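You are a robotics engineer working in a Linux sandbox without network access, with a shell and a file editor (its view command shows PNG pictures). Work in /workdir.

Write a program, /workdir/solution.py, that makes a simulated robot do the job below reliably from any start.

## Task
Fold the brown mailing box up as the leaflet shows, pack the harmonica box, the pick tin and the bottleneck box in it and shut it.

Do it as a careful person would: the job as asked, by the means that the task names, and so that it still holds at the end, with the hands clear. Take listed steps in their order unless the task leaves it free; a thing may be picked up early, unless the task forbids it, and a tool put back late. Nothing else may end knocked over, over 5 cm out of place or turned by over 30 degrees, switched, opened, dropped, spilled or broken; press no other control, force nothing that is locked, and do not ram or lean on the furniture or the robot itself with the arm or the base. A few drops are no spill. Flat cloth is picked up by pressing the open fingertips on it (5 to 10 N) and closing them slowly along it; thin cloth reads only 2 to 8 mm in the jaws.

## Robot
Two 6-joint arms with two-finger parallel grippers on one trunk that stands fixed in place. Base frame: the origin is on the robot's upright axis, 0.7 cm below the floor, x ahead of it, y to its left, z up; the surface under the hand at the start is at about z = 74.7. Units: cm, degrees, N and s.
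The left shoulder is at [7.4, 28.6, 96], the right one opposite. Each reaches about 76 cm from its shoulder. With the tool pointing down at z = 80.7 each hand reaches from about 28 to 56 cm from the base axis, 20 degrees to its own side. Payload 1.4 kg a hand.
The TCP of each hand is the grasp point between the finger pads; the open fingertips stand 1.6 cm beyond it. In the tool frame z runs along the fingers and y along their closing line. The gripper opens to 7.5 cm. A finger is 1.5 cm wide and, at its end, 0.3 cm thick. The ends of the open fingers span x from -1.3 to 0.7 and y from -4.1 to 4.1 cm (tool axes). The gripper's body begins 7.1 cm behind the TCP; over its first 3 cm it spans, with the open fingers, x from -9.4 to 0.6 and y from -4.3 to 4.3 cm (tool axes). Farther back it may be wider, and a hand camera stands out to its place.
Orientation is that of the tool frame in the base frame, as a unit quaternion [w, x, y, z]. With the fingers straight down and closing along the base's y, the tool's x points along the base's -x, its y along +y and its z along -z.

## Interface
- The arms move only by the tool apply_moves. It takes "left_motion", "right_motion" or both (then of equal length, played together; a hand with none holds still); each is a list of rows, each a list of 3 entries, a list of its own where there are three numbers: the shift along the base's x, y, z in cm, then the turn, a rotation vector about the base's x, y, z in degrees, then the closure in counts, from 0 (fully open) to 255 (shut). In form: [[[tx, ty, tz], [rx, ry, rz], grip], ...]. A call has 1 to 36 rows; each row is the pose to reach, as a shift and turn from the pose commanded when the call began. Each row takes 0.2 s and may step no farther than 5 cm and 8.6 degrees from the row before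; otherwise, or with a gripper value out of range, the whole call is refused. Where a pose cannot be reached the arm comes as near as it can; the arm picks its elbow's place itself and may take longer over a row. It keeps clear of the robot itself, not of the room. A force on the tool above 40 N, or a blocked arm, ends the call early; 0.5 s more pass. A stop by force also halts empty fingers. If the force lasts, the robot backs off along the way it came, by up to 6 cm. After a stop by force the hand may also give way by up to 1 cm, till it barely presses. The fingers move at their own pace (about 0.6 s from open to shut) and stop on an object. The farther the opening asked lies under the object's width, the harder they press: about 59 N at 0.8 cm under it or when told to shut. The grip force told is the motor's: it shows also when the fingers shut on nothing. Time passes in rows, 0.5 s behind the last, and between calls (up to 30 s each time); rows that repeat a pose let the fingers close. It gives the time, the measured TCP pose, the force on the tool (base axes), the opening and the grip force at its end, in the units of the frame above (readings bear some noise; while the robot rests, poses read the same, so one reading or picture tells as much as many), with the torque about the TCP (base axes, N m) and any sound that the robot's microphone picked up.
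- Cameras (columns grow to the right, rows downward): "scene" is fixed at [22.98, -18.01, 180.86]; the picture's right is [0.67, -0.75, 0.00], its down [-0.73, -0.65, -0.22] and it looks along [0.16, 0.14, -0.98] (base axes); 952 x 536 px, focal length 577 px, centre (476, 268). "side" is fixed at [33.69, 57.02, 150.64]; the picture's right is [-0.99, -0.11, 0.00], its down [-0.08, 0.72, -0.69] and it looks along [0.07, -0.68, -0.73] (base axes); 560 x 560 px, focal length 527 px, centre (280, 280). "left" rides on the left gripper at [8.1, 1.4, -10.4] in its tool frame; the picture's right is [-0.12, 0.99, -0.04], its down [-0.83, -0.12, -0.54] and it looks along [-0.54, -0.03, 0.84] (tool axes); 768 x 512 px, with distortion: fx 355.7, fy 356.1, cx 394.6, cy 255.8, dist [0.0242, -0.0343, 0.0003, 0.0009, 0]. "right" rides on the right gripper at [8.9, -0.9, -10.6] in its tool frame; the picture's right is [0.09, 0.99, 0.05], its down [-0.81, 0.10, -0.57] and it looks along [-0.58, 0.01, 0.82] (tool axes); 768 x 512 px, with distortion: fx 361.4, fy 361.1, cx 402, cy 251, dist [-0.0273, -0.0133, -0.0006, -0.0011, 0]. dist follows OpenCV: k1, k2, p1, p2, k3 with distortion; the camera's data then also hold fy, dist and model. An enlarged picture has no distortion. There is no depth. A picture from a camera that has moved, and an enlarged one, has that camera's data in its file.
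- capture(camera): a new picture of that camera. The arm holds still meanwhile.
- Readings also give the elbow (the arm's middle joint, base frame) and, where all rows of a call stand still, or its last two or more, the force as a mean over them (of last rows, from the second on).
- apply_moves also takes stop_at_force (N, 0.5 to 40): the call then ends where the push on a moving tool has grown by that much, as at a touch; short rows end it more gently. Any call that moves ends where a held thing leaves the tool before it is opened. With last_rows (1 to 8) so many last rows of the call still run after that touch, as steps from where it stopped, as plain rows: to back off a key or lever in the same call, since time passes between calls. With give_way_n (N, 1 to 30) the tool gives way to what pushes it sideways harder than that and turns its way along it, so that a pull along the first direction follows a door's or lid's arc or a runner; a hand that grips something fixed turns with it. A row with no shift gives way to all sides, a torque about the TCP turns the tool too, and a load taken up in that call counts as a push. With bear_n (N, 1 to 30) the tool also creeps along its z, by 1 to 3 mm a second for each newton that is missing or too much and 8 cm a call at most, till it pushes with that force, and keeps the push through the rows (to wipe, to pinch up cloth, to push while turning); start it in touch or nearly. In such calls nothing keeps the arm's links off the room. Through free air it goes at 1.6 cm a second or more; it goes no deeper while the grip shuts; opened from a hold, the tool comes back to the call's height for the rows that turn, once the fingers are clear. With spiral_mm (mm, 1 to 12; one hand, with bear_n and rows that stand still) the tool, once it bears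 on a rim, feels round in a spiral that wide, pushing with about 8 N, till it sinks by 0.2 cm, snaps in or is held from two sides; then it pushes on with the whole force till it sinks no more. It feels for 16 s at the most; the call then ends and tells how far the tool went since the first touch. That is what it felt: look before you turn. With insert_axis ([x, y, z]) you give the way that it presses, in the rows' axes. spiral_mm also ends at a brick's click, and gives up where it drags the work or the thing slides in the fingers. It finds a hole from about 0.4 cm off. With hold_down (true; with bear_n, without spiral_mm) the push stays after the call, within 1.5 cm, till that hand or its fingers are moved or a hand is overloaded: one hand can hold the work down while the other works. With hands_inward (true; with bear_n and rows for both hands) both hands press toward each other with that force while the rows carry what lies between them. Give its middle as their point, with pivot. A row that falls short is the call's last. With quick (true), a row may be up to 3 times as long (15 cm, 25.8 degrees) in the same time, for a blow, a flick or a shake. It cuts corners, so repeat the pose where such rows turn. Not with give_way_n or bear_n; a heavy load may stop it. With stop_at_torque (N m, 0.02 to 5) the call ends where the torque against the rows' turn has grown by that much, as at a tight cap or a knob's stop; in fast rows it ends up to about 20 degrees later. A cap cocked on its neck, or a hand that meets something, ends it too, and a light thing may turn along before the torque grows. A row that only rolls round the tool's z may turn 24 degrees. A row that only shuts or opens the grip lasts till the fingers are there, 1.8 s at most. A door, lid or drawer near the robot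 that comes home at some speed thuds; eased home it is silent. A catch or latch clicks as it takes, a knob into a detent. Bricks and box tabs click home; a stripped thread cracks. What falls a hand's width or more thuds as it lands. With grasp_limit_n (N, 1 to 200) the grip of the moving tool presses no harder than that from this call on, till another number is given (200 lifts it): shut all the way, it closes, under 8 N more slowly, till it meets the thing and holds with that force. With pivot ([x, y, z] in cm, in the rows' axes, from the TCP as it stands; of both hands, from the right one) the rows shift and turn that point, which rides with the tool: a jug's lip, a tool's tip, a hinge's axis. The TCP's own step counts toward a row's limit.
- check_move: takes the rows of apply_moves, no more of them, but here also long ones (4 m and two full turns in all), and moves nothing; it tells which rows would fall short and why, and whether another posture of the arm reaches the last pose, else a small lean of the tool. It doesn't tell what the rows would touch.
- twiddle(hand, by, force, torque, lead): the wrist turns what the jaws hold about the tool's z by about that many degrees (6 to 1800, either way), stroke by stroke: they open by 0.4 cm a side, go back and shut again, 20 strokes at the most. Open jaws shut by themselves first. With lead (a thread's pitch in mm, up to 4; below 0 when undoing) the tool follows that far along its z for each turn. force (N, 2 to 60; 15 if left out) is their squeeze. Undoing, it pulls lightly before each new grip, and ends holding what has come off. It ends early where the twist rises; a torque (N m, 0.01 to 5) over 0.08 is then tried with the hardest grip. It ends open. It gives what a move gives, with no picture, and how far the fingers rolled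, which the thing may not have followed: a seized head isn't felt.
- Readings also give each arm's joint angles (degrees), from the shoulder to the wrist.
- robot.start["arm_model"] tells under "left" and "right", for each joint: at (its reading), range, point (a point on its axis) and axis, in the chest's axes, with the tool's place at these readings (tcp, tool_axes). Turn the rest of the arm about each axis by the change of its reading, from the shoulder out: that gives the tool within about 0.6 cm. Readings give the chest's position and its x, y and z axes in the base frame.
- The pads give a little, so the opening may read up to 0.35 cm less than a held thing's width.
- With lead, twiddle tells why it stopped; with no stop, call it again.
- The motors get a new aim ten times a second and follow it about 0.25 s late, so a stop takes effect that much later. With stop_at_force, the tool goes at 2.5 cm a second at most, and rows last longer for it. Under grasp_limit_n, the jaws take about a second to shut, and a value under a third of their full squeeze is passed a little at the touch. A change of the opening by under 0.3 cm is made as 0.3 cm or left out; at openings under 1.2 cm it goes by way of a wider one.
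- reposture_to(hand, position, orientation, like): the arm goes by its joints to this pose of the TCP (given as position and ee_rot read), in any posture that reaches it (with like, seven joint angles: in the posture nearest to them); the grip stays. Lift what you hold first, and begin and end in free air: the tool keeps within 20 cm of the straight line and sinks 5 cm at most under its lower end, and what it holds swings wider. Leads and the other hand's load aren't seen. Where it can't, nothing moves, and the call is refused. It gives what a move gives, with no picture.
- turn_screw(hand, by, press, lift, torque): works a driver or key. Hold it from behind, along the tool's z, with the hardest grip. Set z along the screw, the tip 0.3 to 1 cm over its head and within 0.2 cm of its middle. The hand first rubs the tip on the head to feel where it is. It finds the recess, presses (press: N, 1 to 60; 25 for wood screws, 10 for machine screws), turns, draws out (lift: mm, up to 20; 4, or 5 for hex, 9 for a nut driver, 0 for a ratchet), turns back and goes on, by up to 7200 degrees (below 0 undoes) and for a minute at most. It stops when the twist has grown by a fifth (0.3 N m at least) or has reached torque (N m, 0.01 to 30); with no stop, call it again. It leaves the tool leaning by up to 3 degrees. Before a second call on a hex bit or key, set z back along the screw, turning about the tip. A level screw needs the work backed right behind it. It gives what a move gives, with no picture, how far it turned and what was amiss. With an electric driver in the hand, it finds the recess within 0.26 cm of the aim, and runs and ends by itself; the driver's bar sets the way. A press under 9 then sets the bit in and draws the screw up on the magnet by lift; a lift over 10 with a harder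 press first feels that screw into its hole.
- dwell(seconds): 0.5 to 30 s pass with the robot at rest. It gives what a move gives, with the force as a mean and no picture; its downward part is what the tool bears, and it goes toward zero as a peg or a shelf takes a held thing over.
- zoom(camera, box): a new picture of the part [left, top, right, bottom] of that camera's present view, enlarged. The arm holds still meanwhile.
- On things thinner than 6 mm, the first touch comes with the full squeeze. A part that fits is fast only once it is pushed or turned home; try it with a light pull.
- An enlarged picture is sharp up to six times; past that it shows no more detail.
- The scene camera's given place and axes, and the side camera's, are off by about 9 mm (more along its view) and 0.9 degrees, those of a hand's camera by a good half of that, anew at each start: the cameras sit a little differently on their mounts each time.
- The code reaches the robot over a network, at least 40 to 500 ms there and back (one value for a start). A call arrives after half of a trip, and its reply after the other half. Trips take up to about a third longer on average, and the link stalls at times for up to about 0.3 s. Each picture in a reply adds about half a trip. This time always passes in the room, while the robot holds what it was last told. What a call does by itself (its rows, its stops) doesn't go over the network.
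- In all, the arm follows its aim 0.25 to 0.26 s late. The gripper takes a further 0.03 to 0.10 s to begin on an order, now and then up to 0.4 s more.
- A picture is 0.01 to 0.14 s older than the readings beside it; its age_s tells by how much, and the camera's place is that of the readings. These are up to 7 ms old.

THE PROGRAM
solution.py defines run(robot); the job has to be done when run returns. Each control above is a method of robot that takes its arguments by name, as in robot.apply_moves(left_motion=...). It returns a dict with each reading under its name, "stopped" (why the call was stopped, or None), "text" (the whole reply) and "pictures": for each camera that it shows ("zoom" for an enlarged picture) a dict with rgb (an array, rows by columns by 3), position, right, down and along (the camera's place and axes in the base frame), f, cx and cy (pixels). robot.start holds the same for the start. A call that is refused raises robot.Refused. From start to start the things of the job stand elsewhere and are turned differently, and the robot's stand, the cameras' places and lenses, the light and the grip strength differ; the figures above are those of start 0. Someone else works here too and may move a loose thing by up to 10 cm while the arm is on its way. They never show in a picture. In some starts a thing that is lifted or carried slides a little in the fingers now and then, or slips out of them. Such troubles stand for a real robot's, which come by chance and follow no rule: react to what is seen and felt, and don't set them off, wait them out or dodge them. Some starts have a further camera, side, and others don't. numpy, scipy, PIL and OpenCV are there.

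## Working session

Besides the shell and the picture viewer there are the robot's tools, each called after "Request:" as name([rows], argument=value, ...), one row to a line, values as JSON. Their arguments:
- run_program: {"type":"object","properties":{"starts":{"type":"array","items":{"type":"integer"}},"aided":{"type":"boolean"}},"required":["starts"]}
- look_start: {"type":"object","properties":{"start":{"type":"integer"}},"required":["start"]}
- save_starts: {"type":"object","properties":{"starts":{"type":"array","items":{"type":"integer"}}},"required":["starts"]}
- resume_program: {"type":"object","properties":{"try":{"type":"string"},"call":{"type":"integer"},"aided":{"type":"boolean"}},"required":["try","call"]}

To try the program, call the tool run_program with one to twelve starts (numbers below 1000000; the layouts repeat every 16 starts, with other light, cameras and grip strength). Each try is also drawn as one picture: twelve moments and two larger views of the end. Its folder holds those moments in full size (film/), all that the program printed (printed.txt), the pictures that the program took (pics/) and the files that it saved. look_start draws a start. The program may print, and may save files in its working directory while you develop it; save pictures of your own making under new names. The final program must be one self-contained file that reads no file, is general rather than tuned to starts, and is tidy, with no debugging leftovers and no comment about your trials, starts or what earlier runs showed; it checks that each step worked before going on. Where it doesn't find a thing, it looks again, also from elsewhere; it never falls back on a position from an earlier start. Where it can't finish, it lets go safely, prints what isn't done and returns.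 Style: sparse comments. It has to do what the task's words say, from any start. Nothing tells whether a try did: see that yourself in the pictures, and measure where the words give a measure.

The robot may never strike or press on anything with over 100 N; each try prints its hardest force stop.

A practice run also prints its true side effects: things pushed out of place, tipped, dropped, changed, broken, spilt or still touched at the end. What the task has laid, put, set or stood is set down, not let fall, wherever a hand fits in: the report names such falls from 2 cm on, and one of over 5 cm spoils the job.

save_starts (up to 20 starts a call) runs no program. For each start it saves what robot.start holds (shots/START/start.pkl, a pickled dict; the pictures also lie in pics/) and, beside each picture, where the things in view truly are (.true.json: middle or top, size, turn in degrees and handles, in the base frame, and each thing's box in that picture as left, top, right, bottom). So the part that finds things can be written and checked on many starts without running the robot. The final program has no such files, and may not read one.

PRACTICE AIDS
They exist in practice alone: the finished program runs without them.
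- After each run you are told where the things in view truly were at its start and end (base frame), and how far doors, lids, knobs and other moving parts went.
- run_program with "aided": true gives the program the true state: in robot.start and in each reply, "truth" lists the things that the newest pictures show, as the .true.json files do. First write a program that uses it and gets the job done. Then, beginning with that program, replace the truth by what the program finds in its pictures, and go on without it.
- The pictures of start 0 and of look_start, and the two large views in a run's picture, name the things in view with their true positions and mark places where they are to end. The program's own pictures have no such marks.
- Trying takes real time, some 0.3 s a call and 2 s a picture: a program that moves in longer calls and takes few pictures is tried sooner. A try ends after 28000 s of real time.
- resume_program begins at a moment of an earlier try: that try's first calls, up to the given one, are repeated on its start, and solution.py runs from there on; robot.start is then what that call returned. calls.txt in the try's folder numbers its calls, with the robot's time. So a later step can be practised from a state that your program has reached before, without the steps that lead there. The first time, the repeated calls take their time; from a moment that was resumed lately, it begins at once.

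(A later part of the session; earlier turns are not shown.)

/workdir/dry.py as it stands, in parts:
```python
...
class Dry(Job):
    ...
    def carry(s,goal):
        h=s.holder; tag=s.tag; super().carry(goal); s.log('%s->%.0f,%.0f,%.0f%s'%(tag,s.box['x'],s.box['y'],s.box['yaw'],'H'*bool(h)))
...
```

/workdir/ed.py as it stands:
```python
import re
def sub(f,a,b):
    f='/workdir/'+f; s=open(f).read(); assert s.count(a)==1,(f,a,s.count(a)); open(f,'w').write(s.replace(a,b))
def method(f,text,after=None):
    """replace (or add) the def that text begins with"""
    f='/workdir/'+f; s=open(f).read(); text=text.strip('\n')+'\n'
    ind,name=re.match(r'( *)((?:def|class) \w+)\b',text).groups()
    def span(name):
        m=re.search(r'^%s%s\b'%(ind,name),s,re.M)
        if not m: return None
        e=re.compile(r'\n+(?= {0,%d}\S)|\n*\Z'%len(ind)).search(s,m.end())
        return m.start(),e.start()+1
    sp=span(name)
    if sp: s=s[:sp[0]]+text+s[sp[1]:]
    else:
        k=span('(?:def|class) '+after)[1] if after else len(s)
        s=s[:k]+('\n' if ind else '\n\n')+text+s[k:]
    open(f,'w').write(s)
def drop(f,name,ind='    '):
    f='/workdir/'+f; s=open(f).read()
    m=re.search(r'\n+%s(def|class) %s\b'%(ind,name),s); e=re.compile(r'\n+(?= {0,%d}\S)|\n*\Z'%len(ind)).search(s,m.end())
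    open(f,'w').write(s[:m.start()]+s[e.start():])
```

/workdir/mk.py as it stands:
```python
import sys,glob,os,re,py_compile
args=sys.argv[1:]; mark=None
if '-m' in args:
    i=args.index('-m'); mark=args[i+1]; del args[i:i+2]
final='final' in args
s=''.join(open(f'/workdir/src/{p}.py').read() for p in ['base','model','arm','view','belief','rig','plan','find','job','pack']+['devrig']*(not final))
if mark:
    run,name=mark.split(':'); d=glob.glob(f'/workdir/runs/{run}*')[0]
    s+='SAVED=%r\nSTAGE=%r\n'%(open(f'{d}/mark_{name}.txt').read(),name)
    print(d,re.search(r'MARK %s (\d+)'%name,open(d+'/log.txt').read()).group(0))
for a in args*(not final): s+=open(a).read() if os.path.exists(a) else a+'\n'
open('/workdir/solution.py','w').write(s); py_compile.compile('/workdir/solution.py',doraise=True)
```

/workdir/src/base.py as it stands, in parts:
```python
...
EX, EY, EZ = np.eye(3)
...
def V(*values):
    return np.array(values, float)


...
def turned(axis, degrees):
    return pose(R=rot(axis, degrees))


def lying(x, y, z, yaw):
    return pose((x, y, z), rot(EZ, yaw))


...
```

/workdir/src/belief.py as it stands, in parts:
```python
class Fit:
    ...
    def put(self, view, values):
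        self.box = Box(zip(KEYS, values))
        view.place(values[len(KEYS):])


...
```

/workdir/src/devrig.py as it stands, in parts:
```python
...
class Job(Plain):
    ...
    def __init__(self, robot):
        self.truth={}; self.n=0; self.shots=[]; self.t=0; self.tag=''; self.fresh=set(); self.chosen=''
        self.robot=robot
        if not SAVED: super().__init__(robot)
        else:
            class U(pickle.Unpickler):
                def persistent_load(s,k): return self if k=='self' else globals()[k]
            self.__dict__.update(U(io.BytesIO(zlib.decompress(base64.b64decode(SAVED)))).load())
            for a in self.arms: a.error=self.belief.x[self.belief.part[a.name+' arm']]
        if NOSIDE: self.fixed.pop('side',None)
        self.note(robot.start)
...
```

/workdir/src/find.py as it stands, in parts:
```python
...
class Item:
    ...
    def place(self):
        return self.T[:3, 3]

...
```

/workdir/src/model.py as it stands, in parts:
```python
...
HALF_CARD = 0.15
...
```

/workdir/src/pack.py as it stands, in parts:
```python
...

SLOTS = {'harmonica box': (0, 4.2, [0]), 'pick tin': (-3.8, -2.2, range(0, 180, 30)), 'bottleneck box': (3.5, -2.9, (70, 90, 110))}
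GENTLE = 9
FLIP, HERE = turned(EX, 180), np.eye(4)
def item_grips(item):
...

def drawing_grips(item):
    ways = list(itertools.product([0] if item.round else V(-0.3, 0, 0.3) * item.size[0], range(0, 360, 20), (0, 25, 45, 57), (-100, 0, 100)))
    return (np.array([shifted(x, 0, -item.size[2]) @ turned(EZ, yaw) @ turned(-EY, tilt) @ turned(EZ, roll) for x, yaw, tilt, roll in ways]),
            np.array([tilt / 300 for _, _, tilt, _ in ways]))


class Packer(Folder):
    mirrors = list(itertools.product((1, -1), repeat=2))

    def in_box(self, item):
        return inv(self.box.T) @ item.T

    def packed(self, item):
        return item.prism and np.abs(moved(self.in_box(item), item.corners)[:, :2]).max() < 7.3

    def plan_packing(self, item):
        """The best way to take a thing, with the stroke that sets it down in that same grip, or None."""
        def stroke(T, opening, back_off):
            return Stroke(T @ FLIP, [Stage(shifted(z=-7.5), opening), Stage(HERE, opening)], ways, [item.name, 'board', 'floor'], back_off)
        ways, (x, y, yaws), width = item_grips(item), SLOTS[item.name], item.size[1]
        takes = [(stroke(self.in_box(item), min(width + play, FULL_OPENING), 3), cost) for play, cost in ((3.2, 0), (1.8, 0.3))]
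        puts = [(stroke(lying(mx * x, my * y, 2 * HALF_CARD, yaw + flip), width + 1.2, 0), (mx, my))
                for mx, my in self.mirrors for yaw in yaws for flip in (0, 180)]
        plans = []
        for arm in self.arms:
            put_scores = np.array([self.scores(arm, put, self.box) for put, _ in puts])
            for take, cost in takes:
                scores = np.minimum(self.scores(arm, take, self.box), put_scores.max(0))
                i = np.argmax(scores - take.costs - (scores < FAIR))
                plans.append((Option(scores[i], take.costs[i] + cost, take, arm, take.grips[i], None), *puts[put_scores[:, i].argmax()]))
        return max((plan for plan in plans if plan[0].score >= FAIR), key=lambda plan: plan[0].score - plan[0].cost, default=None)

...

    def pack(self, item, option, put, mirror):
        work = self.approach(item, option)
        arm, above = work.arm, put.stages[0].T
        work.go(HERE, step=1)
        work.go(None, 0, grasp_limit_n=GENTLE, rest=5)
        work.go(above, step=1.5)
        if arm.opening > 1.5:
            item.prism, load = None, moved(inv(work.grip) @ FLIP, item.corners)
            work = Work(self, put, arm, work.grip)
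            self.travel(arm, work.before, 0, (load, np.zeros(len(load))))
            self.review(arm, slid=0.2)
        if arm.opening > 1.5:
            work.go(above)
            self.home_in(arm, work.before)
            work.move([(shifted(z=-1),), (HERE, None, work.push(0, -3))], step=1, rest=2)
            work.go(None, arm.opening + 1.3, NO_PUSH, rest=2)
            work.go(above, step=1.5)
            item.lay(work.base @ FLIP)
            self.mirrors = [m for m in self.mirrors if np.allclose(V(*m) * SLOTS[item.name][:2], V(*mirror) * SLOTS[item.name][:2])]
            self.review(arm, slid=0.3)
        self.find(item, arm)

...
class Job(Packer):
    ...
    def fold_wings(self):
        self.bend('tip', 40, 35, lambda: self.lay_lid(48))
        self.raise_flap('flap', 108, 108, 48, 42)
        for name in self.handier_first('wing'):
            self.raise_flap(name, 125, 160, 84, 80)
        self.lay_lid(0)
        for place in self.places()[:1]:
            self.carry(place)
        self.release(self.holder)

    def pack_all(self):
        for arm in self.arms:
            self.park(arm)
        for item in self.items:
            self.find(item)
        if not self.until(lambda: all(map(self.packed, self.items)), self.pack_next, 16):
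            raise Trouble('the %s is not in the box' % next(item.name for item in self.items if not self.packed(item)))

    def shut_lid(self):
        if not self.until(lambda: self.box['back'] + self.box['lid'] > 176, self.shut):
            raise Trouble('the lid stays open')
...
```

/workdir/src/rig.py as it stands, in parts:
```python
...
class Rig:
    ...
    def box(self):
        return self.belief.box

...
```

```bash
cd /workdir && cat > tmp/e.py <<'E'
from ed import *
f='src/pack.py'
sub(f,'''SLOTS = {'harmonica box': (0, 4.2, [0]), 'pick tin': (-3.8, -2.2, range(0, 180, 30)), 'bottleneck box': (3.5, -2.9, (70, 90, 110))}
''','''SLOTS = {'harmonica box': (0, 4.2, 180), 'pick tin': (-3.9, -2.4, 30), 'bottleneck box': (3.1, -2.7, 30)}
''')
sub(f,'''    mirrors = list(itertools.product((1, -1), repeat=2))
''','''    arrangements = list(itertools.product((0, 90, 180, 270), (1, -1)))
''')
method(f,'''
def slot(item, arrangement):
    """The poses on the box's floor that a thing may have when the three are turned and mirrored so."""
    (x, y, step), (turn, mirror) = SLOTS[item.name], arrangement
    return [turned(EZ, turn) @ lying(mirror * x, y, 2 * HALF_CARD, yaw) for yaw in range(0, 360, step)]
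''',after='drawing_grips')
sub(f,"ways, (x, y, yaws), width = item_grips(item), SLOTS[item.name], item.size[1]","ways, width = item_grips(item), item.size[1]")
sub(f,'''        puts = [(stroke(lying(mx * x, my * y, 2 * HALF_CARD, yaw + flip), width + 1.2, 0), (mx, my))
                for mx, my in self.mirrors for yaw in yaws for flip in (0, 180)]
''','''        puts = [stroke(T, width + 1.2, 0) for arrangement in self.arrangements for T in slot(item, arrangement)]
''')
sub(f,"for put, _ in puts]","for put in puts]"); sub(f,"*puts[put_scores","puts[put_scores")
sub(f,"def pack(self, item, option, put, mirror)","def pack(self, item, option, put)")
sub(f,'''            self.mirrors = [m for m in self.mirrors if np.allclose(V(*m) * SLOTS[item.name][:2], V(*mirror) * SLOTS[item.name][:2])]
''','''            self.arrangements = [each for each in self.arrangements if norm((slot(item, each)[0] - put.base)[:3, 3]) < 0.7]
''')
sub(f,"max() < 7.3","max() < 7.6")
sub(f,'''if not self.packed(item)))

    def shut_lid''','''if not self.packed(item)))
        self.items = []

    def shut_lid''')
sub(f,'''            self.carry(place)
''','''            if norm(place.T - self.box.T) > 4:
                self.carry(place)
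''')
E
./py tmp/e.py; ./dd 0 2 3 6 7 9 10 12 13 14 | sed 's/:.*H; /: /'
```

```text
== 0: harm r t10 1.00; pick r t15 0.53; bott r t12 0.59; t=573 cpu=15
== 2: harm l t32 1.00; DRAW bott; DRAW bott; bott l t30 0.62; DRAW pick; pick r t40 0.39; shut->40,9,-165; t=615 cpu=19
== 3: harm r t20 0.98; pick l t30 0.69; bott l t20 0.99; t=634 cpu=16
== 6: pick r t40 0.97; bott r t30 0.97; DRAW harm; DRAW harm; DRAW harm; harm r t16 0.38; t=613 cpu=14
== 7: harm l t41 0.94; bott r t41 0.40; pick l t46 0.40; shut->42,9,180; t=581 cpu=16
== 9: DRAW bott; bott l t41 0.86; DRAW harm; harm l t32 0.53; DRAW pick; DRAW pick; DRAW pick; pick l t15 0.45; t=594 cpu=22
== 10: pick r t40 0.94; DRAW harm; harm r t20 1.00; DRAW bott; DRAW bott; bott r t23 0.51; t=584 cpu=15
== 12: pick r t46 0.36; DRAW bott; bott r t40 0.85; DRAW harm; harm r t41 0.44; t=593 cpu=17
== 13: bott r t51 0.47; DRAW harm; DRAW harm; DRAW harm; harm r t20 0.29; DRAW pick; pick r t46 0.36; t=621 cpu=23
== 14: pick r t46 0.25; DRAW harm; harm r t32 0.73; DRAW bott; DRAW bott; bott r t41 0.34; t=639 cpu=19
```

```bash
cd /workdir && sed -i "s/        if NOSIDE: self.fixed.pop('side',None)/        if NOSIDE is True or NOSIDE==2 and not SAVED and round(self.fixed['scene'].p0[0]*100)%2: self.fixed.pop('side',None)\n        self.log('cameras',*self.fixed)/" src/devrig.py && python3 mk.py NOSIDE=2
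```

```text
(no output)
```

Request:
run_program(starts=[0,1,3,4,5,9,13,14], aided=true)

```text
start 0: the program ran to its end; ended at 597 s after 323 calls; force stops 0; side effects: wj box inner is still touched; picture: runs/081_start0/film.png
truly, at the start (base frame, cm): brown mailing box middle [34.9, 9.4, 74.8], turned 156.0 degrees; harmonica box middle [46.2, -37.3, 76.8], turned 163.0 degrees; brown mailing box inside top [34.8, 9.3, 75.0], turned 156.0 degrees; pick tin middle [47.4, -28.8, 76.6], turned -151.0 degrees; bottleneck box middle [53.7, -25.1, 77.2], turned 112.0 degrees; brown mailing box back wall middle [30.0, -1.2, 74.8], turned to -0.0 degrees (shut 90.0, open 0.0); brown mailing box right back ear middle [19.8, 3.4, 74.8], turned to 0.0 degrees (shut 90.0, open 0.0); teal band t-shirt middle [22.8, -57.7, 77.9], its own corners (two of the hem, then the upper outer ends) [[14.9, -57.2, 74.8], [22.2, -57.3, 74.8], [26.5, -68.1, 74.8], [18.3, -49.4, 74.8]], the middle of its top edge [30.8, -61.0, 75.2], 20% lying open; brown mailing box right side middle [24.7, 14.1, 74.8], turned to 0.0 degrees (shut 90.0, open 0.0); brown mailing box lid middle [25.4, -11.4, 74.8], turned to 0.0 degrees (shut 90.0, open 0.0); brown mailing box right lid wing middle [16.0, -7.5, 74.8], turned to 0.0 degrees (shut 90.0, open 0.0); brown mailing box left back ear middle [40.2, -5.8, 74.8], turned to 0.0 degrees (shut 90.0, open 0.0); brown mailing box left side middle [45.1, 4.8, 74.8], turned to 0.0 degrees (shut 90.0, open 0.0); brown mailing box front wall middle [39.7, 20.1, 74.8], turned to -0.0 degrees (shut 90.0, open 0.0); brown mailing box right front ear middle [29.5, 24.8, 74.8], turned to -0.0 degrees (shut 90.0, open 0.0); brown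 mailing box left lid wing middle [34.5, -16.0, 74.8], turned to 0.0 degrees (shut 90.0, open 0.0)
truly, at the end (base frame, cm): brown mailing box middle [24.5, 45.4, 87.9], turned -131.0 degrees; harmonica box middle [46.2, -37.3, 76.8], turned 163.0 degrees; brown mailing box inside top [24.6, 45.2, 88.0], turned -131.0 degrees; pick tin middle [47.5, -28.8, 76.6], turned -151.0 degrees; bottleneck box middle [53.7, -25.1, 77.2], turned 112.0 degrees; brown mailing box inner wall middle [17.9, 55.3, 98.2], turned to 10.6 degrees (shut 90.0, open 0.0); brown mailing box wall top middle [17.4, 54.6, 95.5], turned to 21.1 degrees (shut 90.0, open 0.0); brown mailing box front wall middle [18.0, 53.1, 93.1], turned to 36.9 degrees (shut 90.0, open 0.0); brown mailing box right front ear middle [15.7, 47.1, 95.9], turned to 77.0 degrees (shut 90.0, open 0.0); brown mailing box left front ear middle [23.8, 56.4, 92.0], turned to 77.6 degrees (shut 90.0, open 0.0); brown mailing box right side middle [19.7, 38.6, 92.9], turned to 74.9 degrees (shut 90.0, open 0.0); brown mailing box left side middle [31.3, 51.9, 87.5], turned to 78.6 degrees (shut 90.0, open 0.0); teal band t-shirt middle [22.8, -57.7, 77.9], its own corners (two of the hem, then the upper outer ends) [[14.9, -57.2, 74.8], [22.2, -57.3, 74.8], [26.5, -68.1, 74.8], [18.3, -49.4, 74.8]], the middle of its top edge [30.8, -61.0, 75.2], 20% lying open; brown mailing box right back ear middle [27.5, 34.4, 89.8], turned to 88.2 degrees (shut 90.0, open 0.0); brown mailing box left back ear middle [35.4, 43.7, 85.8], turned to 89.5 degrees (shut 90.0, open 0.0); brown mailing box back wall middle [32.0, 37.2, 84.1], turned to 0.8 degrees (shut 90.0, open 0.0)
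truly, parts that move: brown mailing box back wall turns from 90 (shut) to 0 (open) degrees: -0 at the start, -2.4 to 0.8 on the way, 0.8 at the end; brown mailing box right back ear turns from 90 (shut) to 0 (open) degrees: 0 at the start, -1.4 to 149.7 on the way, 88.2 at the end; brown mailing box right side turns from 90 (shut) to 0 (open) degrees: 0 at the start, 0 to 135 on the way, 74.9 at the end; brown mailing box lid turns from 90 (shut) to 0 (open) degrees: 0 at the start, -0.1 to 1.6 on the way, 0.3 at the end; brown mailing box right lid wing turns from 90 (shut) to 0 (open) degrees: 0 at the start, 0 to 0.1 on the way, 0.1 at the end; brown mailing box left back ear turns from 90 (shut) to 0 (open) degrees: 0 at the start, -13 to 151.6 on the way, 89.5 at the end; brown mailing box left side turns from 90 (shut) to 0 (open) degrees: 0 at the start, 0 to 140.9 on the way, 78.6 at the end; brown mailing box front wall turns from 90 (shut) to 0 (open) degrees: -0 at the start, -0 to 94.2 on the way, 36.9 at the end
Not done: roll the front wall, fold up the back wall, fold the wings and the flap, pack the three things, shut the lid (the tabs have not clicked).

start 1: the program ran to its end; ended at 322 s after 222 calls; force stops 0; side effects: none; picture: runs/081_start1/film.png
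truly, at the start (base frame, cm): brown mailing box middle [27.0, 15.4, 73.3], turned 173.0 degrees; harmonica box middle [60.0, 7.0, 75.3], turned 164.0 degrees; brown mailing box inside top [27.0, 15.2, 73.5], turned 173.0 degrees; pick tin middle [57.8, -3.5, 75.2], turned -91.0 degrees; bottleneck box middle [52.2, -9.3, 75.6], turned 9.0 degrees; teal band t-shirt middle [32.1, -49.1, 76.3], its own corners (two of the hem, then the upper outer ends) [[24.3, -50.4, 73.3], [31.4, -48.8, 73.3], [38.2, -58.3, 73.3], [25.8, -42.1, 73.3]], the middle of its top edge [40.7, -50.3, 73.7], 20% lying open; brown mailing box left front ear middle [39.6, 25.6, 73.3], turned to -0.0 degrees (shut 90.0, open 0.0); brown mailing box front wall middle [28.5, 27.0, 73.3], turned to -0.0 degrees (shut 90.0, open 0.0); brown mailing box wall top middle [28.9, 29.9, 73.3], turned to -0.0 degrees (shut 90.0, open 0.0); brown mailing box left side middle [38.2, 13.9, 73.3], turned to 0.0 degrees (shut 90.0, open 0.0); brown mailing box inner wall middle [29.3, 32.7, 73.3], turned to 0.0 degrees (shut 90.0, open 0.0); brown mailing box right front ear middle [17.4, 28.4, 73.3], turned to -0.0 degrees (shut 90.0, open 0.0); folded teal t-shirt middle [59.8, -53.5, 76.1]; folded teal t-shirt middle [59.2, -52.8, 74.1]; brown mailing box left back ear middle [36.7, 2.4, 73.3], turned to 0.0 degrees (shut 90.0, open 0.0); brown mailing box right side middle [15.9, 16.8, 73.3], turned to 0.0 degrees (shut 90.0, open 0.0)
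truly, at the end (base frame, cm): brown mailing box middle [41.1, 3.1, 73.3], turned 156.0 degrees; harmonica box middle [60.0, 7.0, 75.3], turned 164.0 degrees; brown mailing box inside top [41.1, 2.9, 73.5], turned 156.0 degrees; pick tin middle [57.8, -3.5, 75.2], turned -91.0 degrees; bottleneck box middle [52.2, -9.3, 75.6], turned 9.0 degrees; teal band t-shirt middle [32.1, -49.1, 76.3], its own corners (two of the hem, then the upper outer ends) [[24.3, -50.4, 73.3], [31.4, -48.8, 73.3], [38.2, -58.3, 73.3], [25.8, -42.1, 73.3]], the middle of its top edge [40.7, -50.3, 73.7], 20% lying open; brown mailing box lid flap middle [27.7, -27.8, 73.3], turned to 0.0 degrees (shut 90.0, open 0.0)
truly, parts that move: brown mailing box left front ear turns from 90 (shut) to 0 (open) degrees: -0 at the start, -8.9 to 0.9 on the way, 0.9 at the end; brown mailing box front wall turns from 90 (shut) to 0 (open) degrees: -0 at the start, -0 to 0.8 on the way, 0.3 at the end; brown mailing box wall top turns from 90 (shut) to 0 (open) degrees: -0 at the start, -0 to -0 on the way, -0 at the end; brown mailing box left side turns from 90 (shut) to 0 (open) degrees: 0 at the start, 0 to 138.9 on the way, 81.5 at the end; brown mailing box inner wall turns from 90 (shut) to 0 (open) degrees: 0 at the start, 0 to 0 on the way, -0 at the end; brown mailing box right front ear turns from 90 (shut) to 0 (open) degrees: -0 at the start, -0 to 0.2 on the way, 0.1 at the end; brown mailing box left back ear turns from 90 (shut) to 0 (open) degrees: 0 at the start, -8.9 to 0 on the way, -0.1 at the end; brown mailing box right side turns from 90 (shut) to 0 (open) degrees: 0 at the start, 0 to 36.2 on the way, 12.7 at the end
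Not done: fold in the ears, roll the front wall, fold up the back wall, fold the wings and the flap, pack the three things, shut the lid (no hand reaches).

start 3: the program ran to its end; ended at 691 s after 398 calls; force stops 0; side effects: none; picture: runs/081_start3/film.png
truly, at the start (base frame, cm): brown mailing box middle [27.4, 21.3, 73.4], turned -179.0 degrees; harmonica box middle [50.4, -8.1, 75.3], turned 7.0 degrees; brown mailing box inside top [27.4, 21.1, 73.6], turned -179.0 degrees; pick tin middle [50.8, 0.4, 75.4], turned 170.0 degrees; bottleneck box middle [52.4, 7.9, 75.6], turned 130.0 degrees; brown mailing box left front ear middle [38.4, 33.2, 73.4], turned to -0.0 degrees (shut 90.0, open 0.0); teal band t-shirt middle [27.7, -44.7, 76.4], its own corners (two of the hem, then the upper outer ends) [[19.8, -45.3, 73.4], [27.0, -44.3, 73.4], [32.8, -54.4, 73.4], [22.0, -37.1, 73.4]], the middle of its top edge [36.1, -46.7, 73.8], 20% lying open; brown mailing box left side middle [38.6, 21.4, 73.4], turned to 0.0 degrees (shut 90.0, open 0.0); brown mailing box front wall middle [27.2, 33.0, 73.4], turned to -0.0 degrees (shut 90.0, open 0.0); brown mailing box wall top middle [27.2, 35.9, 73.4], turned to -0.0 degrees (shut 90.0, open 0.0); brown mailing box inner wall middle [27.1, 38.7, 73.4], turned to 0.0 degrees (shut 90.0, open 0.0); brown mailing box left back ear middle [38.7, 9.7, 73.4], turned to 0.0 degrees (shut 90.0, open 0.0); brown mailing box back wall middle [27.5, 9.5, 73.4], turned to -0.0 degrees (shut 90.0, open 0.0); brown mailing box right front ear middle [16.0, 32.9, 73.4], turned to -0.0 degrees (shut 90.0, open 0.0); brown mailing box right side middle [16.1, 21.1, 73.4], turned to 0.0 degrees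 (shut 90.0, open 0.0); folded teal t-shirt middle [53.8, -47.1, 76.2]
truly, at the end (base frame, cm): brown mailing box middle [37.6, 11.6, 73.4], turned 165.0 degrees; harmonica box middle [50.7, -8.8, 75.3], turned 1.0 degrees; brown mailing box inside top [37.6, 11.5, 73.6], turned 165.0 degrees; pick tin middle [52.0, -0.5, 75.4], turned 164.0 degrees; bottleneck box middle [54.3, 6.8, 75.6], turned 124.0 degrees; teal band t-shirt middle [27.7, -44.7, 76.4], its own corners (two of the hem, then the upper outer ends) [[19.8, -45.3, 73.4], [27.0, -44.3, 73.4], [32.8, -54.4, 73.4], [22.0, -37.1, 73.4]], the middle of its top edge [36.1, -46.7, 73.8], 20% lying open; brown mailing box right front ear middle [33.0, 23.1, 76.9], turned to 68.2 degrees (shut 90.0, open 0.0); brown mailing box lid flap middle [29.0, -20.9, 73.4], turned to 0.4 degrees (shut 90.0, open 0.0); folded teal t-shirt middle [53.8, -47.1, 76.2]; brown mailing box inner wall middle [41.0, 24.6, 79.8], turned to 23.0 degrees (shut 90.0, open 0.0); folded teal t-shirt middle [53.6, -46.3, 74.2]; brown mailing box wall top middle [41.0, 24.4, 77.0], turned to 26.6 degrees (shut 90.0, open 0.0)
truly, parts that move: brown mailing box left front ear turns from 90 (shut) to 0 (open) degrees: -0 at the start, -11.7 to 131.2 on the way, 77.3 at the end; brown mailing box left side turns from 90 (shut) to 0 (open) degrees: 0 at the start, 0 to 140.2 on the way, 76.6 at the end; brown mailing box front wall turns from 90 (shut) to 0 (open) degrees: -0 at the start, -0 to 94.3 on the way, 39.2 at the end; brown mailing box wall top turns from 90 (shut) to 0 (open) degrees: -0 at the start, -0 to 58.9 on the way, 26.6 at the end; brown mailing box inner wall turns from 90 (shut) to 0 (open) degrees: 0 at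 the start, -0.4 to 122.4 on the way, 23 at the end; brown mailing box left back ear turns from 90 (shut) to 0 (open) degrees: 0 at the start, -11.6 to 151.7 on the way, 89.3 at the end; brown mailing box back wall turns from 90 (shut) to 0 (open) degrees: -0 at the start, -2.6 to 5.6 on the way, -0 at the end; brown mailing box right front ear turns from 90 (shut) to 0 (open) degrees: -0 at the start, -0.3 to 131.1 on the way, 68.2 at the end
Not done: roll the front wall, fold up the back wall, fold the wings and the flap, pack the three things, shut the lid (the tabs have not clicked).

start 4: the program ran to its end; ended at 1009 s after 535 calls; force stops 0; side effects: none; picture: runs/081_start4/film.png
truly, at the start (base frame, cm): brown mailing box middle [43.3, 5.6, 73.6], turned -5.0 degrees; harmonica box middle [54.2, -22.6, 75.6], turned -37.0 degrees; brown mailing box inside top [43.3, 5.8, 73.8], turned -5.0 degrees; pick tin middle [53.0, -32.1, 75.4], turned 121.0 degrees; bottleneck box middle [48.2, -37.4, 75.8], turned 154.0 degrees; brown mailing box left side middle [32.1, 6.5, 73.6], turned to 0.0 degrees (shut 90.0, open 0.0); brown mailing box left front ear middle [31.1, -5.2, 73.6], turned to -0.0 degrees (shut 90.0, open 0.0); brown mailing box front wall middle [42.3, -6.1, 73.6], turned to -0.0 degrees (shut 90.0, open 0.0); brown mailing box left back ear middle [33.1, 18.2, 73.6], turned to 0.0 degrees (shut 90.0, open 0.0); brown mailing box wall top middle [42.1, -8.9, 73.6], turned to -0.0 degrees (shut 90.0, open 0.0); brown mailing box inner wall middle [41.8, -11.8, 73.6], turned to -0.0 degrees (shut 90.0, open 0.0); brown mailing box back wall middle [44.2, 17.3, 73.6], turned to -0.0 degrees (shut 90.0, open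 0.0); brown mailing box right side middle [54.4, 4.7, 73.6], turned to 0.0 degrees (shut 90.0, open 0.0); brown mailing box right front ear middle [53.5, -7.0, 73.6], turned to -0.0 degrees (shut 90.0, open 0.0); brown mailing box left lid wing middle [35.0, 29.6, 73.6], turned to 0.0 degrees (shut 90.0, open 0.0); order board middle [53.0, -30.1, 73.9], turned -13.0 degrees
truly, at the end (base frame, cm): brown mailing box middle [40.9, -1.4, 73.6], turned -3.0 degrees; harmonica box middle [40.9, 2.5, 75.1], turned -3.0 degrees; brown mailing box inside top [40.9, -1.2, 73.8], turned -3.0 degrees; pick tin middle [36.7, -4.1, 74.9], turned -1.0 degrees; bottleneck box middle [43.6, -4.4, 75.2], turned 178.0 degrees; teal band t-shirt middle [25.5, -53.4, 76.6], its own corners (two of the hem, then the upper outer ends) [[17.6, -53.0, 73.6], [24.9, -52.9, 73.6], [29.4, -63.7, 73.6], [20.9, -45.1, 73.6]], the middle of its top edge [33.6, -56.5, 74.0], 20% lying open; folded teal t-shirt middle [54.7, -59.4, 76.4]; folded teal t-shirt middle [53.8, -59.3, 74.4]
truly, parts that move: brown mailing box left side turns from 90 (shut) to 0 (open) degrees: 0 at the start, 0 to 138.8 on the way, 89.7 at the end; brown mailing box left front ear turns from 90 (shut) to 0 (open) degrees: -0 at the start, -8.6 to 131.5 on the way, 89.6 at the end; brown mailing box front wall turns from 90 (shut) to 0 (open) degrees: -0 at the start, -0 to 94.1 on the way, 89.5 at the end; brown mailing box left back ear turns from 90 (shut) to 0 (open) degrees: 0 at the start, -8.6 to 151 on the way, 89.8 at the end; brown mailing box wall top turns from 90 (shut) to 0 (open) degrees: -0 at the start, -0 to 97.6 on the way, 79.5 at the end; brown mailing box inner wall turns from 90 (shut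) to 0 (open) degrees: -0 at the start, -0 to 106.4 on the way, 99.5 at the end; brown mailing box back wall turns from 90 (shut) to 0 (open) degrees: -0 at the start, -2.3 to 90.5 on the way, 87.7 at the end; brown mailing box right side turns from 90 (shut) to 0 (open) degrees: 0 at the start, 0 to 140.7 on the way, 89.7 at the end

start 5: the program ran to its end; ended at 602 s after 337 calls; force stops 1, the hardest at 40 N; side effects: wj box front is still touched; wj box inner is still touched; picture: runs/081_start5/film.png
truly, at the start (base frame, cm): brown mailing box middle [45.8, 26.3, 73.3], turned 28.0 degrees; harmonica box middle [64.6, 2.2, 75.2], turned 137.0 degrees; brown mailing box inside top [45.8, 26.5, 73.5], turned 28.0 degrees; pick tin middle [61.9, -6.6, 75.1], turned -110.0 degrees; bottleneck box middle [54.8, -8.4, 75.6], turned 73.0 degrees; brown mailing box left side middle [36.0, 21.0, 73.3], turned to 0.0 degrees (shut 90.0, open 0.0); brown mailing box left back ear middle [30.5, 31.3, 73.3], turned to 0.0 degrees (shut 90.0, open 0.0); brown mailing box left front ear middle [41.5, 10.7, 73.3], turned to -0.0 degrees (shut 90.0, open 0.0); brown mailing box back wall middle [40.3, 36.7, 73.3], turned to -0.0 degrees (shut 90.0, open 0.0); brown mailing box front wall middle [51.4, 16.0, 73.3], turned to -0.0 degrees (shut 90.0, open 0.0); brown mailing box left lid wing middle [25.9, 42.0, 73.3], turned to 0.0 degrees (shut 90.0, open 0.0); brown mailing box wall top middle [52.7, 13.5, 73.3], turned to -0.0 degrees (shut 90.0, open 0.0); brown mailing box inner wall middle [54.1, 10.9, 73.3], turned to -0.0 degrees (shut 90.0, open 0.0); brown mailing box lid middle [35.0, 46.6, 73.3], turned to 0.0 degrees (shut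 90.0, open 0.0); brown mailing box right side middle [55.7, 31.6, 73.3], turned to 0.0 degrees (shut 90.0, open 0.0); order board middle [60.1, -4.6, 73.6], turned -41.0 degrees
truly, at the end (base frame, cm): brown mailing box middle [26.0, -48.4, 94.8], turned -49.0 degrees; harmonica box middle [64.7, 2.1, 75.2], turned 139.0 degrees; brown mailing box inside top [26.1, -48.3, 95.0], turned -49.0 degrees; pick tin middle [62.3, -6.7, 75.1], turned -108.0 degrees; bottleneck box middle [55.2, -8.6, 75.6], turned 75.0 degrees; brown mailing box wall top middle [20.5, -55.5, 99.9], turned to 73.7 degrees (shut 90.0, open 0.0); brown mailing box inner wall middle [20.2, -54.7, 97.6], turned to 106.5 degrees (shut 90.0, open 0.0); brown mailing box front wall middle [19.6, -55.0, 97.4], turned to 89.8 degrees (shut 90.0, open 0.0); brown mailing box left front ear middle [16.3, -50.7, 99.4], turned to 89.6 degrees (shut 90.0, open 0.0); brown mailing box right front ear middle [23.4, -59.0, 95.5], turned to 89.6 degrees (shut 90.0, open 0.0); brown mailing box left side middle [21.2, -42.8, 100.2], turned to 88.5 degrees (shut 90.0, open 0.0); brown mailing box right side middle [31.9, -55.3, 94.3], turned to 88.5 degrees (shut 90.0, open 0.0); brown mailing box left back ear middle [29.7, -39.0, 99.1], turned to 88.5 degrees (shut 90.0, open 0.0); brown mailing box right back ear middle [36.9, -47.4, 95.2], turned to 89.2 degrees (shut 90.0, open 0.0); brown mailing box back wall middle [34.6, -40.6, 94.0], turned to -15.7 degrees (shut 90.0, open 0.0); brown mailing box lid middle [41.8, -32.8, 90.5], turned to -3.5 degrees (shut 90.0, open 0.0)
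truly, parts that move: brown mailing box left side turns from 90 (shut) to 0 (open) degrees: 0 at the start, 0 to 135.8 on the way, 88.5 at the end; brown mailing box left back ear turns from 90 (shut) to 0 (open) degrees: 0 at the start, -2.7 to 150.4 on the way, 88.5 at the end; brown mailing box left front ear turns from 90 (shut) to 0 (open) degrees: -0 at the start, -2.7 to 130.1 on the way, 89.6 at the end; brown mailing box back wall turns from 90 (shut) to 0 (open) degrees: -0 at the start, -27.4 to 8.2 on the way, -15.7 at the end; brown mailing box front wall turns from 90 (shut) to 0 (open) degrees: -0 at the start, -0 to 94.1 on the way, 89.8 at the end; brown mailing box left lid wing turns from 90 (shut) to 0 (open) degrees: 0 at the start, 0 to 0.2 on the way, 0.2 at the end; brown mailing box wall top turns from 90 (shut) to 0 (open) degrees: -0 at the start, -0 to 91.2 on the way, 73.7 at the end; brown mailing box inner wall turns from 90 (shut) to 0 (open) degrees: -0 at the start, -0 to 113.7 on the way, 106.5 at the end
Not done: roll the front wall, fold up the back wall, fold the wings and the flap, pack the three things, shut the lid (the tabs have not clicked).

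start 9: the program ran to its end; ended at 577 s after 294 calls; force stops 0; side effects: wj box right side is still touched; picture: runs/081_start9/film.png
truly, at the start (base frame, cm): brown mailing box middle [39.7, 15.1, 75.1], turned -166.0 degrees; harmonica box middle [67.7, 13.6, 77.0], turned -152.0 degrees; brown mailing box inside top [39.7, 15.0, 75.2], turned -166.0 degrees; pick tin middle [67.9, 7.5, 77.0], turned -119.0 degrees; bottleneck box middle [65.2, -0.6, 77.2], turned -57.0 degrees; teal band t-shirt middle [43.2, -45.3, 78.1], its own corners (two of the hem, then the upper outer ends) [[35.3, -46.0, 75.1], [42.5, -45.0, 75.0], [48.4, -55.1, 75.0], [37.5, -37.8, 75.0]], the middle of its top edge [51.6, -47.4, 75.4], 20% lying open; brown mailing box front wall middle [36.9, 26.5, 75.1], turned to -0.0 degrees (shut 90.0, open 0.0); brown mailing box right front ear middle [26.0, 23.9, 75.1], turned to -0.0 degrees (shut 90.0, open 0.0); brown mailing box wall top middle [36.2, 29.3, 75.1], turned to -0.0 degrees (shut 90.0, open 0.0); brown mailing box inner wall middle [35.6, 32.1, 75.1], turned to 0.0 degrees (shut 90.0, open 0.0); brown mailing box right side middle [28.8, 12.5, 75.1], turned to 0.0 degrees (shut 90.0, open 0.0); brown mailing box left front ear middle [47.8, 29.2, 75.1], turned to -0.0 degrees (shut 90.0, open 0.0); brown mailing box left side middle [50.6, 17.8, 75.1], turned to 0.0 degrees (shut 90.0, open 0.0); brown mailing box back wall middle [42.5, 3.7, 75.1], turned to -0.0 degrees (shut 90.0, open 0.0); brown mailing box right back ear middle [31.6, 1.1, 75.1], turned to 0.0 degrees (shut 90.0, open 0.0); brown mailing box lid flap middle [47.7, -17.6, 75.1], turned to 0.0 degrees (shut 90.0, open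 0.0)
truly, at the end (base frame, cm): brown mailing box middle [40.1, 1.8, 80.9], turned 180.0 degrees; harmonica box middle [67.7, 13.6, 77.0], turned -152.0 degrees; brown mailing box inside top [40.1, 1.6, 81.0], turned 180.0 degrees; pick tin middle [67.9, 7.5, 77.0], turned -119.0 degrees; bottleneck box middle [65.2, -0.6, 77.2], turned -57.0 degrees; brown mailing box right side middle [31.4, 0.2, 82.8], turned to 89.8 degrees (shut 90.0, open 0.0); brown mailing box right front ear middle [34.3, 7.1, 88.4], turned to 89.6 degrees (shut 90.0, open 0.0); brown mailing box inner wall middle [40.0, 6.7, 88.4], turned to 99.0 degrees (shut 90.0, open 0.0); brown mailing box front wall middle [40.0, 7.4, 88.7], turned to 89.5 degrees (shut 90.0, open 0.0); brown mailing box wall top middle [40.0, 5.5, 90.5], turned to 80.0 degrees (shut 90.0, open 0.0); brown mailing box right back ear middle [34.4, -6.7, 77.3], turned to 88.5 degrees (shut 90.0, open 0.0); brown mailing box left front ear middle [45.8, 7.1, 88.6], turned to 89.6 degrees (shut 90.0, open 0.0); brown mailing box back wall middle [40.2, -7.9, 75.2], turned to 39.4 degrees (shut 90.0, open 0.0); brown mailing box left side middle [48.8, 0.2, 83.1], turned to 88.7 degrees (shut 90.0, open 0.0); brown mailing box left back ear middle [46.0, -6.7, 77.5], turned to 89.8 degrees (shut 90.0, open 0.0); brown mailing box right lid wing middle [30.0, -19.4, 75.1], turned to 0.5 degrees (shut 90.0, open 0.0)
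truly, parts that move: brown mailing box front wall turns from 90 (shut) to 0 (open) degrees: -0 at the start, -0 to 93.7 on the way, 89.5 at the end; brown mailing box right front ear turns from 90 (shut) to 0 (open) degrees: -0 at the start, -8.3 to 131 on the way, 89.6 at the end; brown mailing box wall top turns from 90 (shut) to 0 (open) degrees: -0 at the start, -0 to 96.6 on the way, 80 at the end; brown mailing box inner wall turns from 90 (shut) to 0 (open) degrees: 0 at the start, 0 to 107.8 on the way, 99 at the end; brown mailing box right side turns from 90 (shut) to 0 (open) degrees: 0 at the start, 0 to 138.6 on the way, 89.8 at the end; brown mailing box left front ear turns from 90 (shut) to 0 (open) degrees: -0 at the start, -14.5 to 131.4 on the way, 89.6 at the end; brown mailing box left side turns from 90 (shut) to 0 (open) degrees: 0 at the start, 0 to 141.6 on the way, 88.7 at the end; brown mailing box back wall turns from 90 (shut) to 0 (open) degrees: -0 at the start, -2.6 to 53.8 on the way, 39.4 at the end
Not done: fold the wings and the flap, pack the three things, shut the lid (no hand reaches).

start 13: the program ran to its end; ended at 493 s after 277 calls; force stops 0; side effects: wj box front is still touched; wj box inner is still touched; picture: runs/081_start13/film.png
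truly, at the start (base frame, cm): brown mailing box middle [41.3, 11.0, 74.8], turned 160.0 degrees; harmonica box middle [72.6, -12.1, 76.9], turned 165.0 degrees; brown mailing box inside top [41.2, 10.8, 75.0], turned 160.0 degrees; pick tin middle [74.0, -19.9, 76.6], turned -129.0 degrees; bottleneck box middle [74.0, -28.2, 77.1], turned -24.0 degrees; brown mailing box right side middle [30.8, 14.9, 74.8], turned to -0.0 degrees (shut 90.0, open 0.0); brown mailing box right back ear middle [26.7, 4.0, 74.8], turned to 0.0 degrees (shut 90.0, open 0.0); brown mailing box back wall middle [37.2, 0.0, 74.8], turned to -0.0 degrees (shut 90.0, open 0.0); brown mailing box right front ear middle [34.9, 25.9, 74.8], turned to -0.0 degrees (shut 90.0, open 0.0); brown mailing box right lid wing middle [23.6, -7.3, 74.8], turned to 0.0 degrees (shut 90.0, open 0.0); brown mailing box front wall middle [45.4, 22.0, 74.8], turned to -0.0 degrees (shut 90.0, open 0.0); brown mailing box lid middle [33.3, -10.5, 74.8], turned to -0.0 degrees (shut 90.0, open 0.0); teal band t-shirt middle [44.1, -51.4, 77.9], its own corners (two of the hem, then the upper outer ends) [[36.2, -52.2, 74.8], [43.4, -51.0, 74.8], [49.5, -61.0, 74.8], [38.2, -44.0, 74.8]], the middle of its top edge [52.6, -53.2, 75.2], 20% lying open; brown mailing box left side middle [51.8, 7.1, 74.8], turned to -0.0 degrees (shut 90.0, open 0.0); brown mailing box left back ear middle [47.7, -3.9, 74.8], turned to 0.0 degrees (shut 90.0, open 0.0); brown mailing box wall top middle [46.4, 24.7, 74.8], turned to -0.0 degrees (shut 90.0, open 0.0)
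truly, at the end (base frame, cm): brown mailing box middle [23.7, 48.0, 96.4], turned -131.0 degrees; harmonica box middle [72.6, -12.1, 76.9], turned 165.0 degrees; pick tin middle [74.0, -19.9, 76.6], turned -129.0 degrees; bottleneck box middle [74.0, -28.2, 77.1], turned -24.0 degrees; brown mailing box inner wall middle [17.9, 54.3, 99.0], turned to 119.0 degrees (shut 90.0, open 0.0); brown mailing box front wall middle [17.3, 54.7, 98.7], turned to 90.5 degrees (shut 90.0, open 0.0); brown mailing box wall top middle [18.2, 55.2, 101.2], turned to 60.6 degrees (shut 90.0, open 0.0); brown mailing box right front ear middle [14.0, 50.3, 100.7], turned to 90.0 degrees (shut 90.0, open 0.0); brown mailing box left front ear middle [21.2, 58.6, 96.8], turned to 90.0 degrees (shut 90.0, open 0.0); brown mailing box right side middle [18.9, 42.5, 101.7], turned to 88.0 degrees (shut 90.0, open 0.0); brown mailing box left side middle [29.7, 54.9, 95.8], turned to 88.0 degrees (shut 90.0, open 0.0); brown mailing box right back ear middle [27.4, 38.7, 101.0], turned to 88.4 degrees (shut 90.0, open 0.0); brown mailing box back wall middle [32.5, 40.3, 96.2], turned to -6.9 degrees (shut 90.0, open 0.0); brown mailing box left back ear middle [37.1, 46.5, 96.6], turned to 36.4 degrees (shut 90.0, open 0.0); brown mailing box lid middle [40.6, 32.7, 94.7], turned to -2.5 degrees (shut 90.0, open 0.0); brown mailing box right lid wing middle [34.5, 25.2, 98.1], turned to 0.1 degrees (shut 90.0, open 0.0)
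truly, parts that move: brown mailing box right side turns from 90 (shut) to 0 (open) degrees: -0 at the start, -0 to 136.8 on the way, 88 at the end; brown mailing box right back ear turns from 90 (shut) to 0 (open) degrees: 0 at the start, -4.5 to 150.3 on the way, 88.4 at the end; brown mailing box back wall turns from 90 (shut) to 0 (open) degrees: -0 at the start, -16.7 to 10.8 on the way, -6.9 at the end; brown mailing box right front ear turns from 90 (shut) to 0 (open) degrees: -0 at the start, -4.5 to 131.2 on the way, 90 at the end; brown mailing box right lid wing turns from 90 (shut) to 0 (open) degrees: 0 at the start, 0 to 0.1 on the way, 0.1 at the end; brown mailing box front wall turns from 90 (shut) to 0 (open) degrees: -0 at the start, -0 to 93.9 on the way, 90.5 at the end; brown mailing box lid turns from 90 (shut) to 0 (open) degrees: -0 at the start, -3.1 to 4.1 on the way, -2.5 at the end; brown mailing box left side turns from 90 (shut) to 0 (open) degrees: -0 at the start, -0 to 141 on the way, 88 at the end
Not done: roll the front wall, fold up the back wall, fold the wings and the flap, pack the three things, shut the lid (the tabs have not clicked).

start 14: the program ran to its end; ended at 985 s after 588 calls; force stops 0; side effects: none; picture: runs/081_start14/film.png
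truly, at the start (base frame, cm): brown mailing box middle [41.0, 12.0, 74.0], turned 137.0 degrees; harmonica box middle [60.7, -0.9, 76.1], turned 42.0 degrees; brown mailing box inside top [40.9, 11.9, 74.2], turned 137.0 degrees; pick tin middle [64.0, -6.7, 75.9], turned -154.0 degrees; bottleneck box middle [70.3, -10.8, 76.3], turned -91.0 degrees; brown mailing box right side middle [32.9, 19.7, 74.0], turned to 0.0 degrees (shut 90.0, open 0.0); brown mailing box right front ear middle [41.0, 28.3, 74.0], turned to -0.0 degrees (shut 90.0, open 0.0); brown mailing box right back ear middle [24.9, 11.3, 74.0], turned to 0.0 degrees (shut 90.0, open 0.0); brown mailing box front wall middle [49.1, 20.6, 74.0], turned to -0.0 degrees (shut 90.0, open 0.0); brown mailing box back wall middle [33.0, 3.5, 74.0], turned to -0.0 degrees (shut 90.0, open 0.0); brown mailing box wall top middle [51.1, 22.7, 74.0], turned to -0.0 degrees (shut 90.0, open 0.0); brown mailing box inner wall middle [53.0, 24.7, 74.0], turned to 0.0 degrees (shut 90.0, open 0.0); brown mailing box left side middle [49.2, 4.3, 74.0], turned to -0.0 degrees (shut 90.0, open 0.0); teal band t-shirt middle [43.1, -50.0, 77.0], its own corners (two of the hem, then the upper outer ends) [[35.3, -51.2, 74.0], [42.4, -49.7, 74.0], [49.0, -59.3, 74.0], [37.0, -42.8, 74.0]], the middle of its top edge [51.7, -51.4, 74.4], 20% lying open; brown mailing box left front ear middle [57.2, 12.9, 74.0], turned to -0.0 degrees (shut 90.0, open 0.0); brown mailing box left back ear middle [41.1, -4.1, 74.0], turned to 0.0 degrees (shut 90.0, open 0.0)
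truly, at the end (base frame, cm): brown mailing box middle [40.5, 3.9, 74.0], turned 179.0 degrees; harmonica box middle [40.2, -0.6, 75.5], turned 1.0 degrees; brown mailing box inside top [40.5, 3.7, 74.2], turned 179.0 degrees; pick tin middle [36.8, 6.1, 75.2], turned 174.0 degrees; bottleneck box middle [44.0, 6.6, 75.6], turned -1.0 degrees; teal band t-shirt middle [43.1, -50.0, 77.0], its own corners (two of the hem, then the upper outer ends) [[35.3, -51.2, 74.0], [42.4, -49.7, 74.0], [49.0, -59.3, 74.0], [37.0, -42.8, 74.0]], the middle of its top edge [51.7, -51.4, 74.4], 20% lying open
truly, parts that move: brown mailing box right side turns from 90 (shut) to 0 (open) degrees: 0 at the start, 0 to 136.9 on the way, 89.6 at the end; brown mailing box right front ear turns from 90 (shut) to 0 (open) degrees: -0 at the start, -4.9 to 131.6 on the way, 89.6 at the end; brown mailing box right back ear turns from 90 (shut) to 0 (open) degrees: 0 at the start, -4.8 to 149.6 on the way, 89.5 at the end; brown mailing box front wall turns from 90 (shut) to 0 (open) degrees: -0 at the start, -0 to 93.8 on the way, 89.6 at the end; brown mailing box back wall turns from 90 (shut) to 0 (open) degrees: -0 at the start, -2.4 to 90.5 on the way, 87.7 at the end; brown mailing box wall top turns from 90 (shut) to 0 (open) degrees: -0 at the start, -0 to 90.3 on the way, 78.5 at the end; brown mailing box inner wall turns from 90 (shut) to 0 (open) degrees: 0 at the start, 0 to 107.1 on the way, 100.7 at the end; brown mailing box left side turns from 90 (shut) to 0 (open) degrees: -0 at the start, -0 to 142.3 on the way, 89.6 at the end
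```

```bash
cd /workdir; for k in 0 1 3 4 5 9 13 14; do ls -l --time-style=full-iso runs/081_start$k/{solution.py,log.txt} | awk '{printf "%s ",substr($7,1,8)}'; echo $k $(head -1 runs/081_start$k/log.txt); done; for k in 0 5 13; do echo == $k; sed -n '/MARK fold_ears/,$p' runs/081_start$k/log.txt | cut -c1-170 | head -12; done
```

```text
01:34:08 01:21:27 0 cameras scene side
01:27:47 01:21:57 1 cameras scene side
01:36:27 01:21:27 3 cameras scene side
01:44:48 01:21:28 4 cameras scene side
01:33:49 01:21:27 5 cameras scene
01:34:36 01:21:58 9 cameras scene
01:32:48 01:21:58 13 cameras scene
01:45:09 01:21:55 14 cameras scene
== 0
MARK fold_ears 216 t=417
   [220] lift_front ['left'] 0.43
[224] lift_front: 
[237] lift_front: F=25
[282] roll_front: S+=81(90) FE-=84 FE+=82(88) F=57 T=35 I=73
   !! [300] roll_front left hand  row 1 (row 1: the arm can't take that pose from this posture; short by 0.0 cm and 5.0 degrees)
   MISHAP roll_front the left hand was stopped
[310] roll_front: S-=79 S+=75(90) FE-=79 FE+=78(90) F=52 T=33 I=42
   [313] roll_front ['left'] 0.00
   [317] roll_front ['scene', 'side', 'left'] 0.41
[317] roll_front: box 34.1 10.2 178 tilt5 ERR(+0.8 +0.3 -2.9 -0) FE-=78(83) FE+=77(90) F=33(51) T=18 I=6
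   MISHAP roll_front the box has moved
== 5
MARK fold_ears 219 t=409
[235] lift_front: ERR(-0.6 -1.0 +0.4 -1) S+=81 F=22
[246] carry 38,6,-5: box 38.6 6.4 -5 ERR(-0.4 -1.0 +0.4 -1) 
   !! [274] roll_front stopped in row 2 (left hand): the force on the tool passed its limit at 40 N 
   MISHAP roll_front the right hand was stopped
[283] roll_front: ERR(-0.4 -1.1 +0.2 -2) S-=88(83) S+=88(81) FE-=90(78) FE+=90(80) F=90(20) T=70 I=109
   [286] roll_front ['right'] 0.00
   [289] roll_front ['scene', 'right'] 0.41
[289] roll_front: ERR(-0.5 -1.1 +0.2 -2) S+=88(81) FE-=90(78) FE+=90(84) F=90(17)
[324] roll_front: box 39.6 5.4 -6 tilt9 ERR(-0.2 -1.0 +0.1 -1) F=88(73) T=64 I=86 B=8(-2)
   [326] roll_front ['right'] 0.00
   [329] roll_front ['scene', 'right'] 0.38
== 13
MARK fold_ears 199 t=368
[213] lift_front: S-=81 F=25
   !! [232] roll_front stopped in row 1 (left hand): the held thing left the tool; the commanded pose is now the measured one
[255] roll_front: box 37.1 4.5 -179 tilt11 S-=88(81) S+=88(94) FE-=90 FE+=90 F=88 T=43 I=109 B=11(-0)
   [258] roll_front ['left'] 0.00
[261] roll_front: box 35.5 9.6 -175 tilt14 ERR(-0.9 +0.6 -5.7 +1) S-=88(81) S+=88(97) BE-=82(91) T=45 I=122 B=3 L=4
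   MISHAP roll_front the box has moved
[267] roll_front: box 35.6 8.7 -176 tilt1 ERR(-1.3 +0.2 -8.7 +1) S-=88(75) S+=88(97) BE-=30(91) T=58 B=-14(-3) L=-3
   [269] roll_front ['left'] 0.00
   [272] roll_front ['scene', 'left'] 0.00
[272] roll_front: box 32.8 11.9 -175 tilt11 ERR(+3.1 +2.2 -10.0 +3) S+=88(97) BE-=32(91) B=-16(-3)
   MISHAP roll_front the box has moved
```

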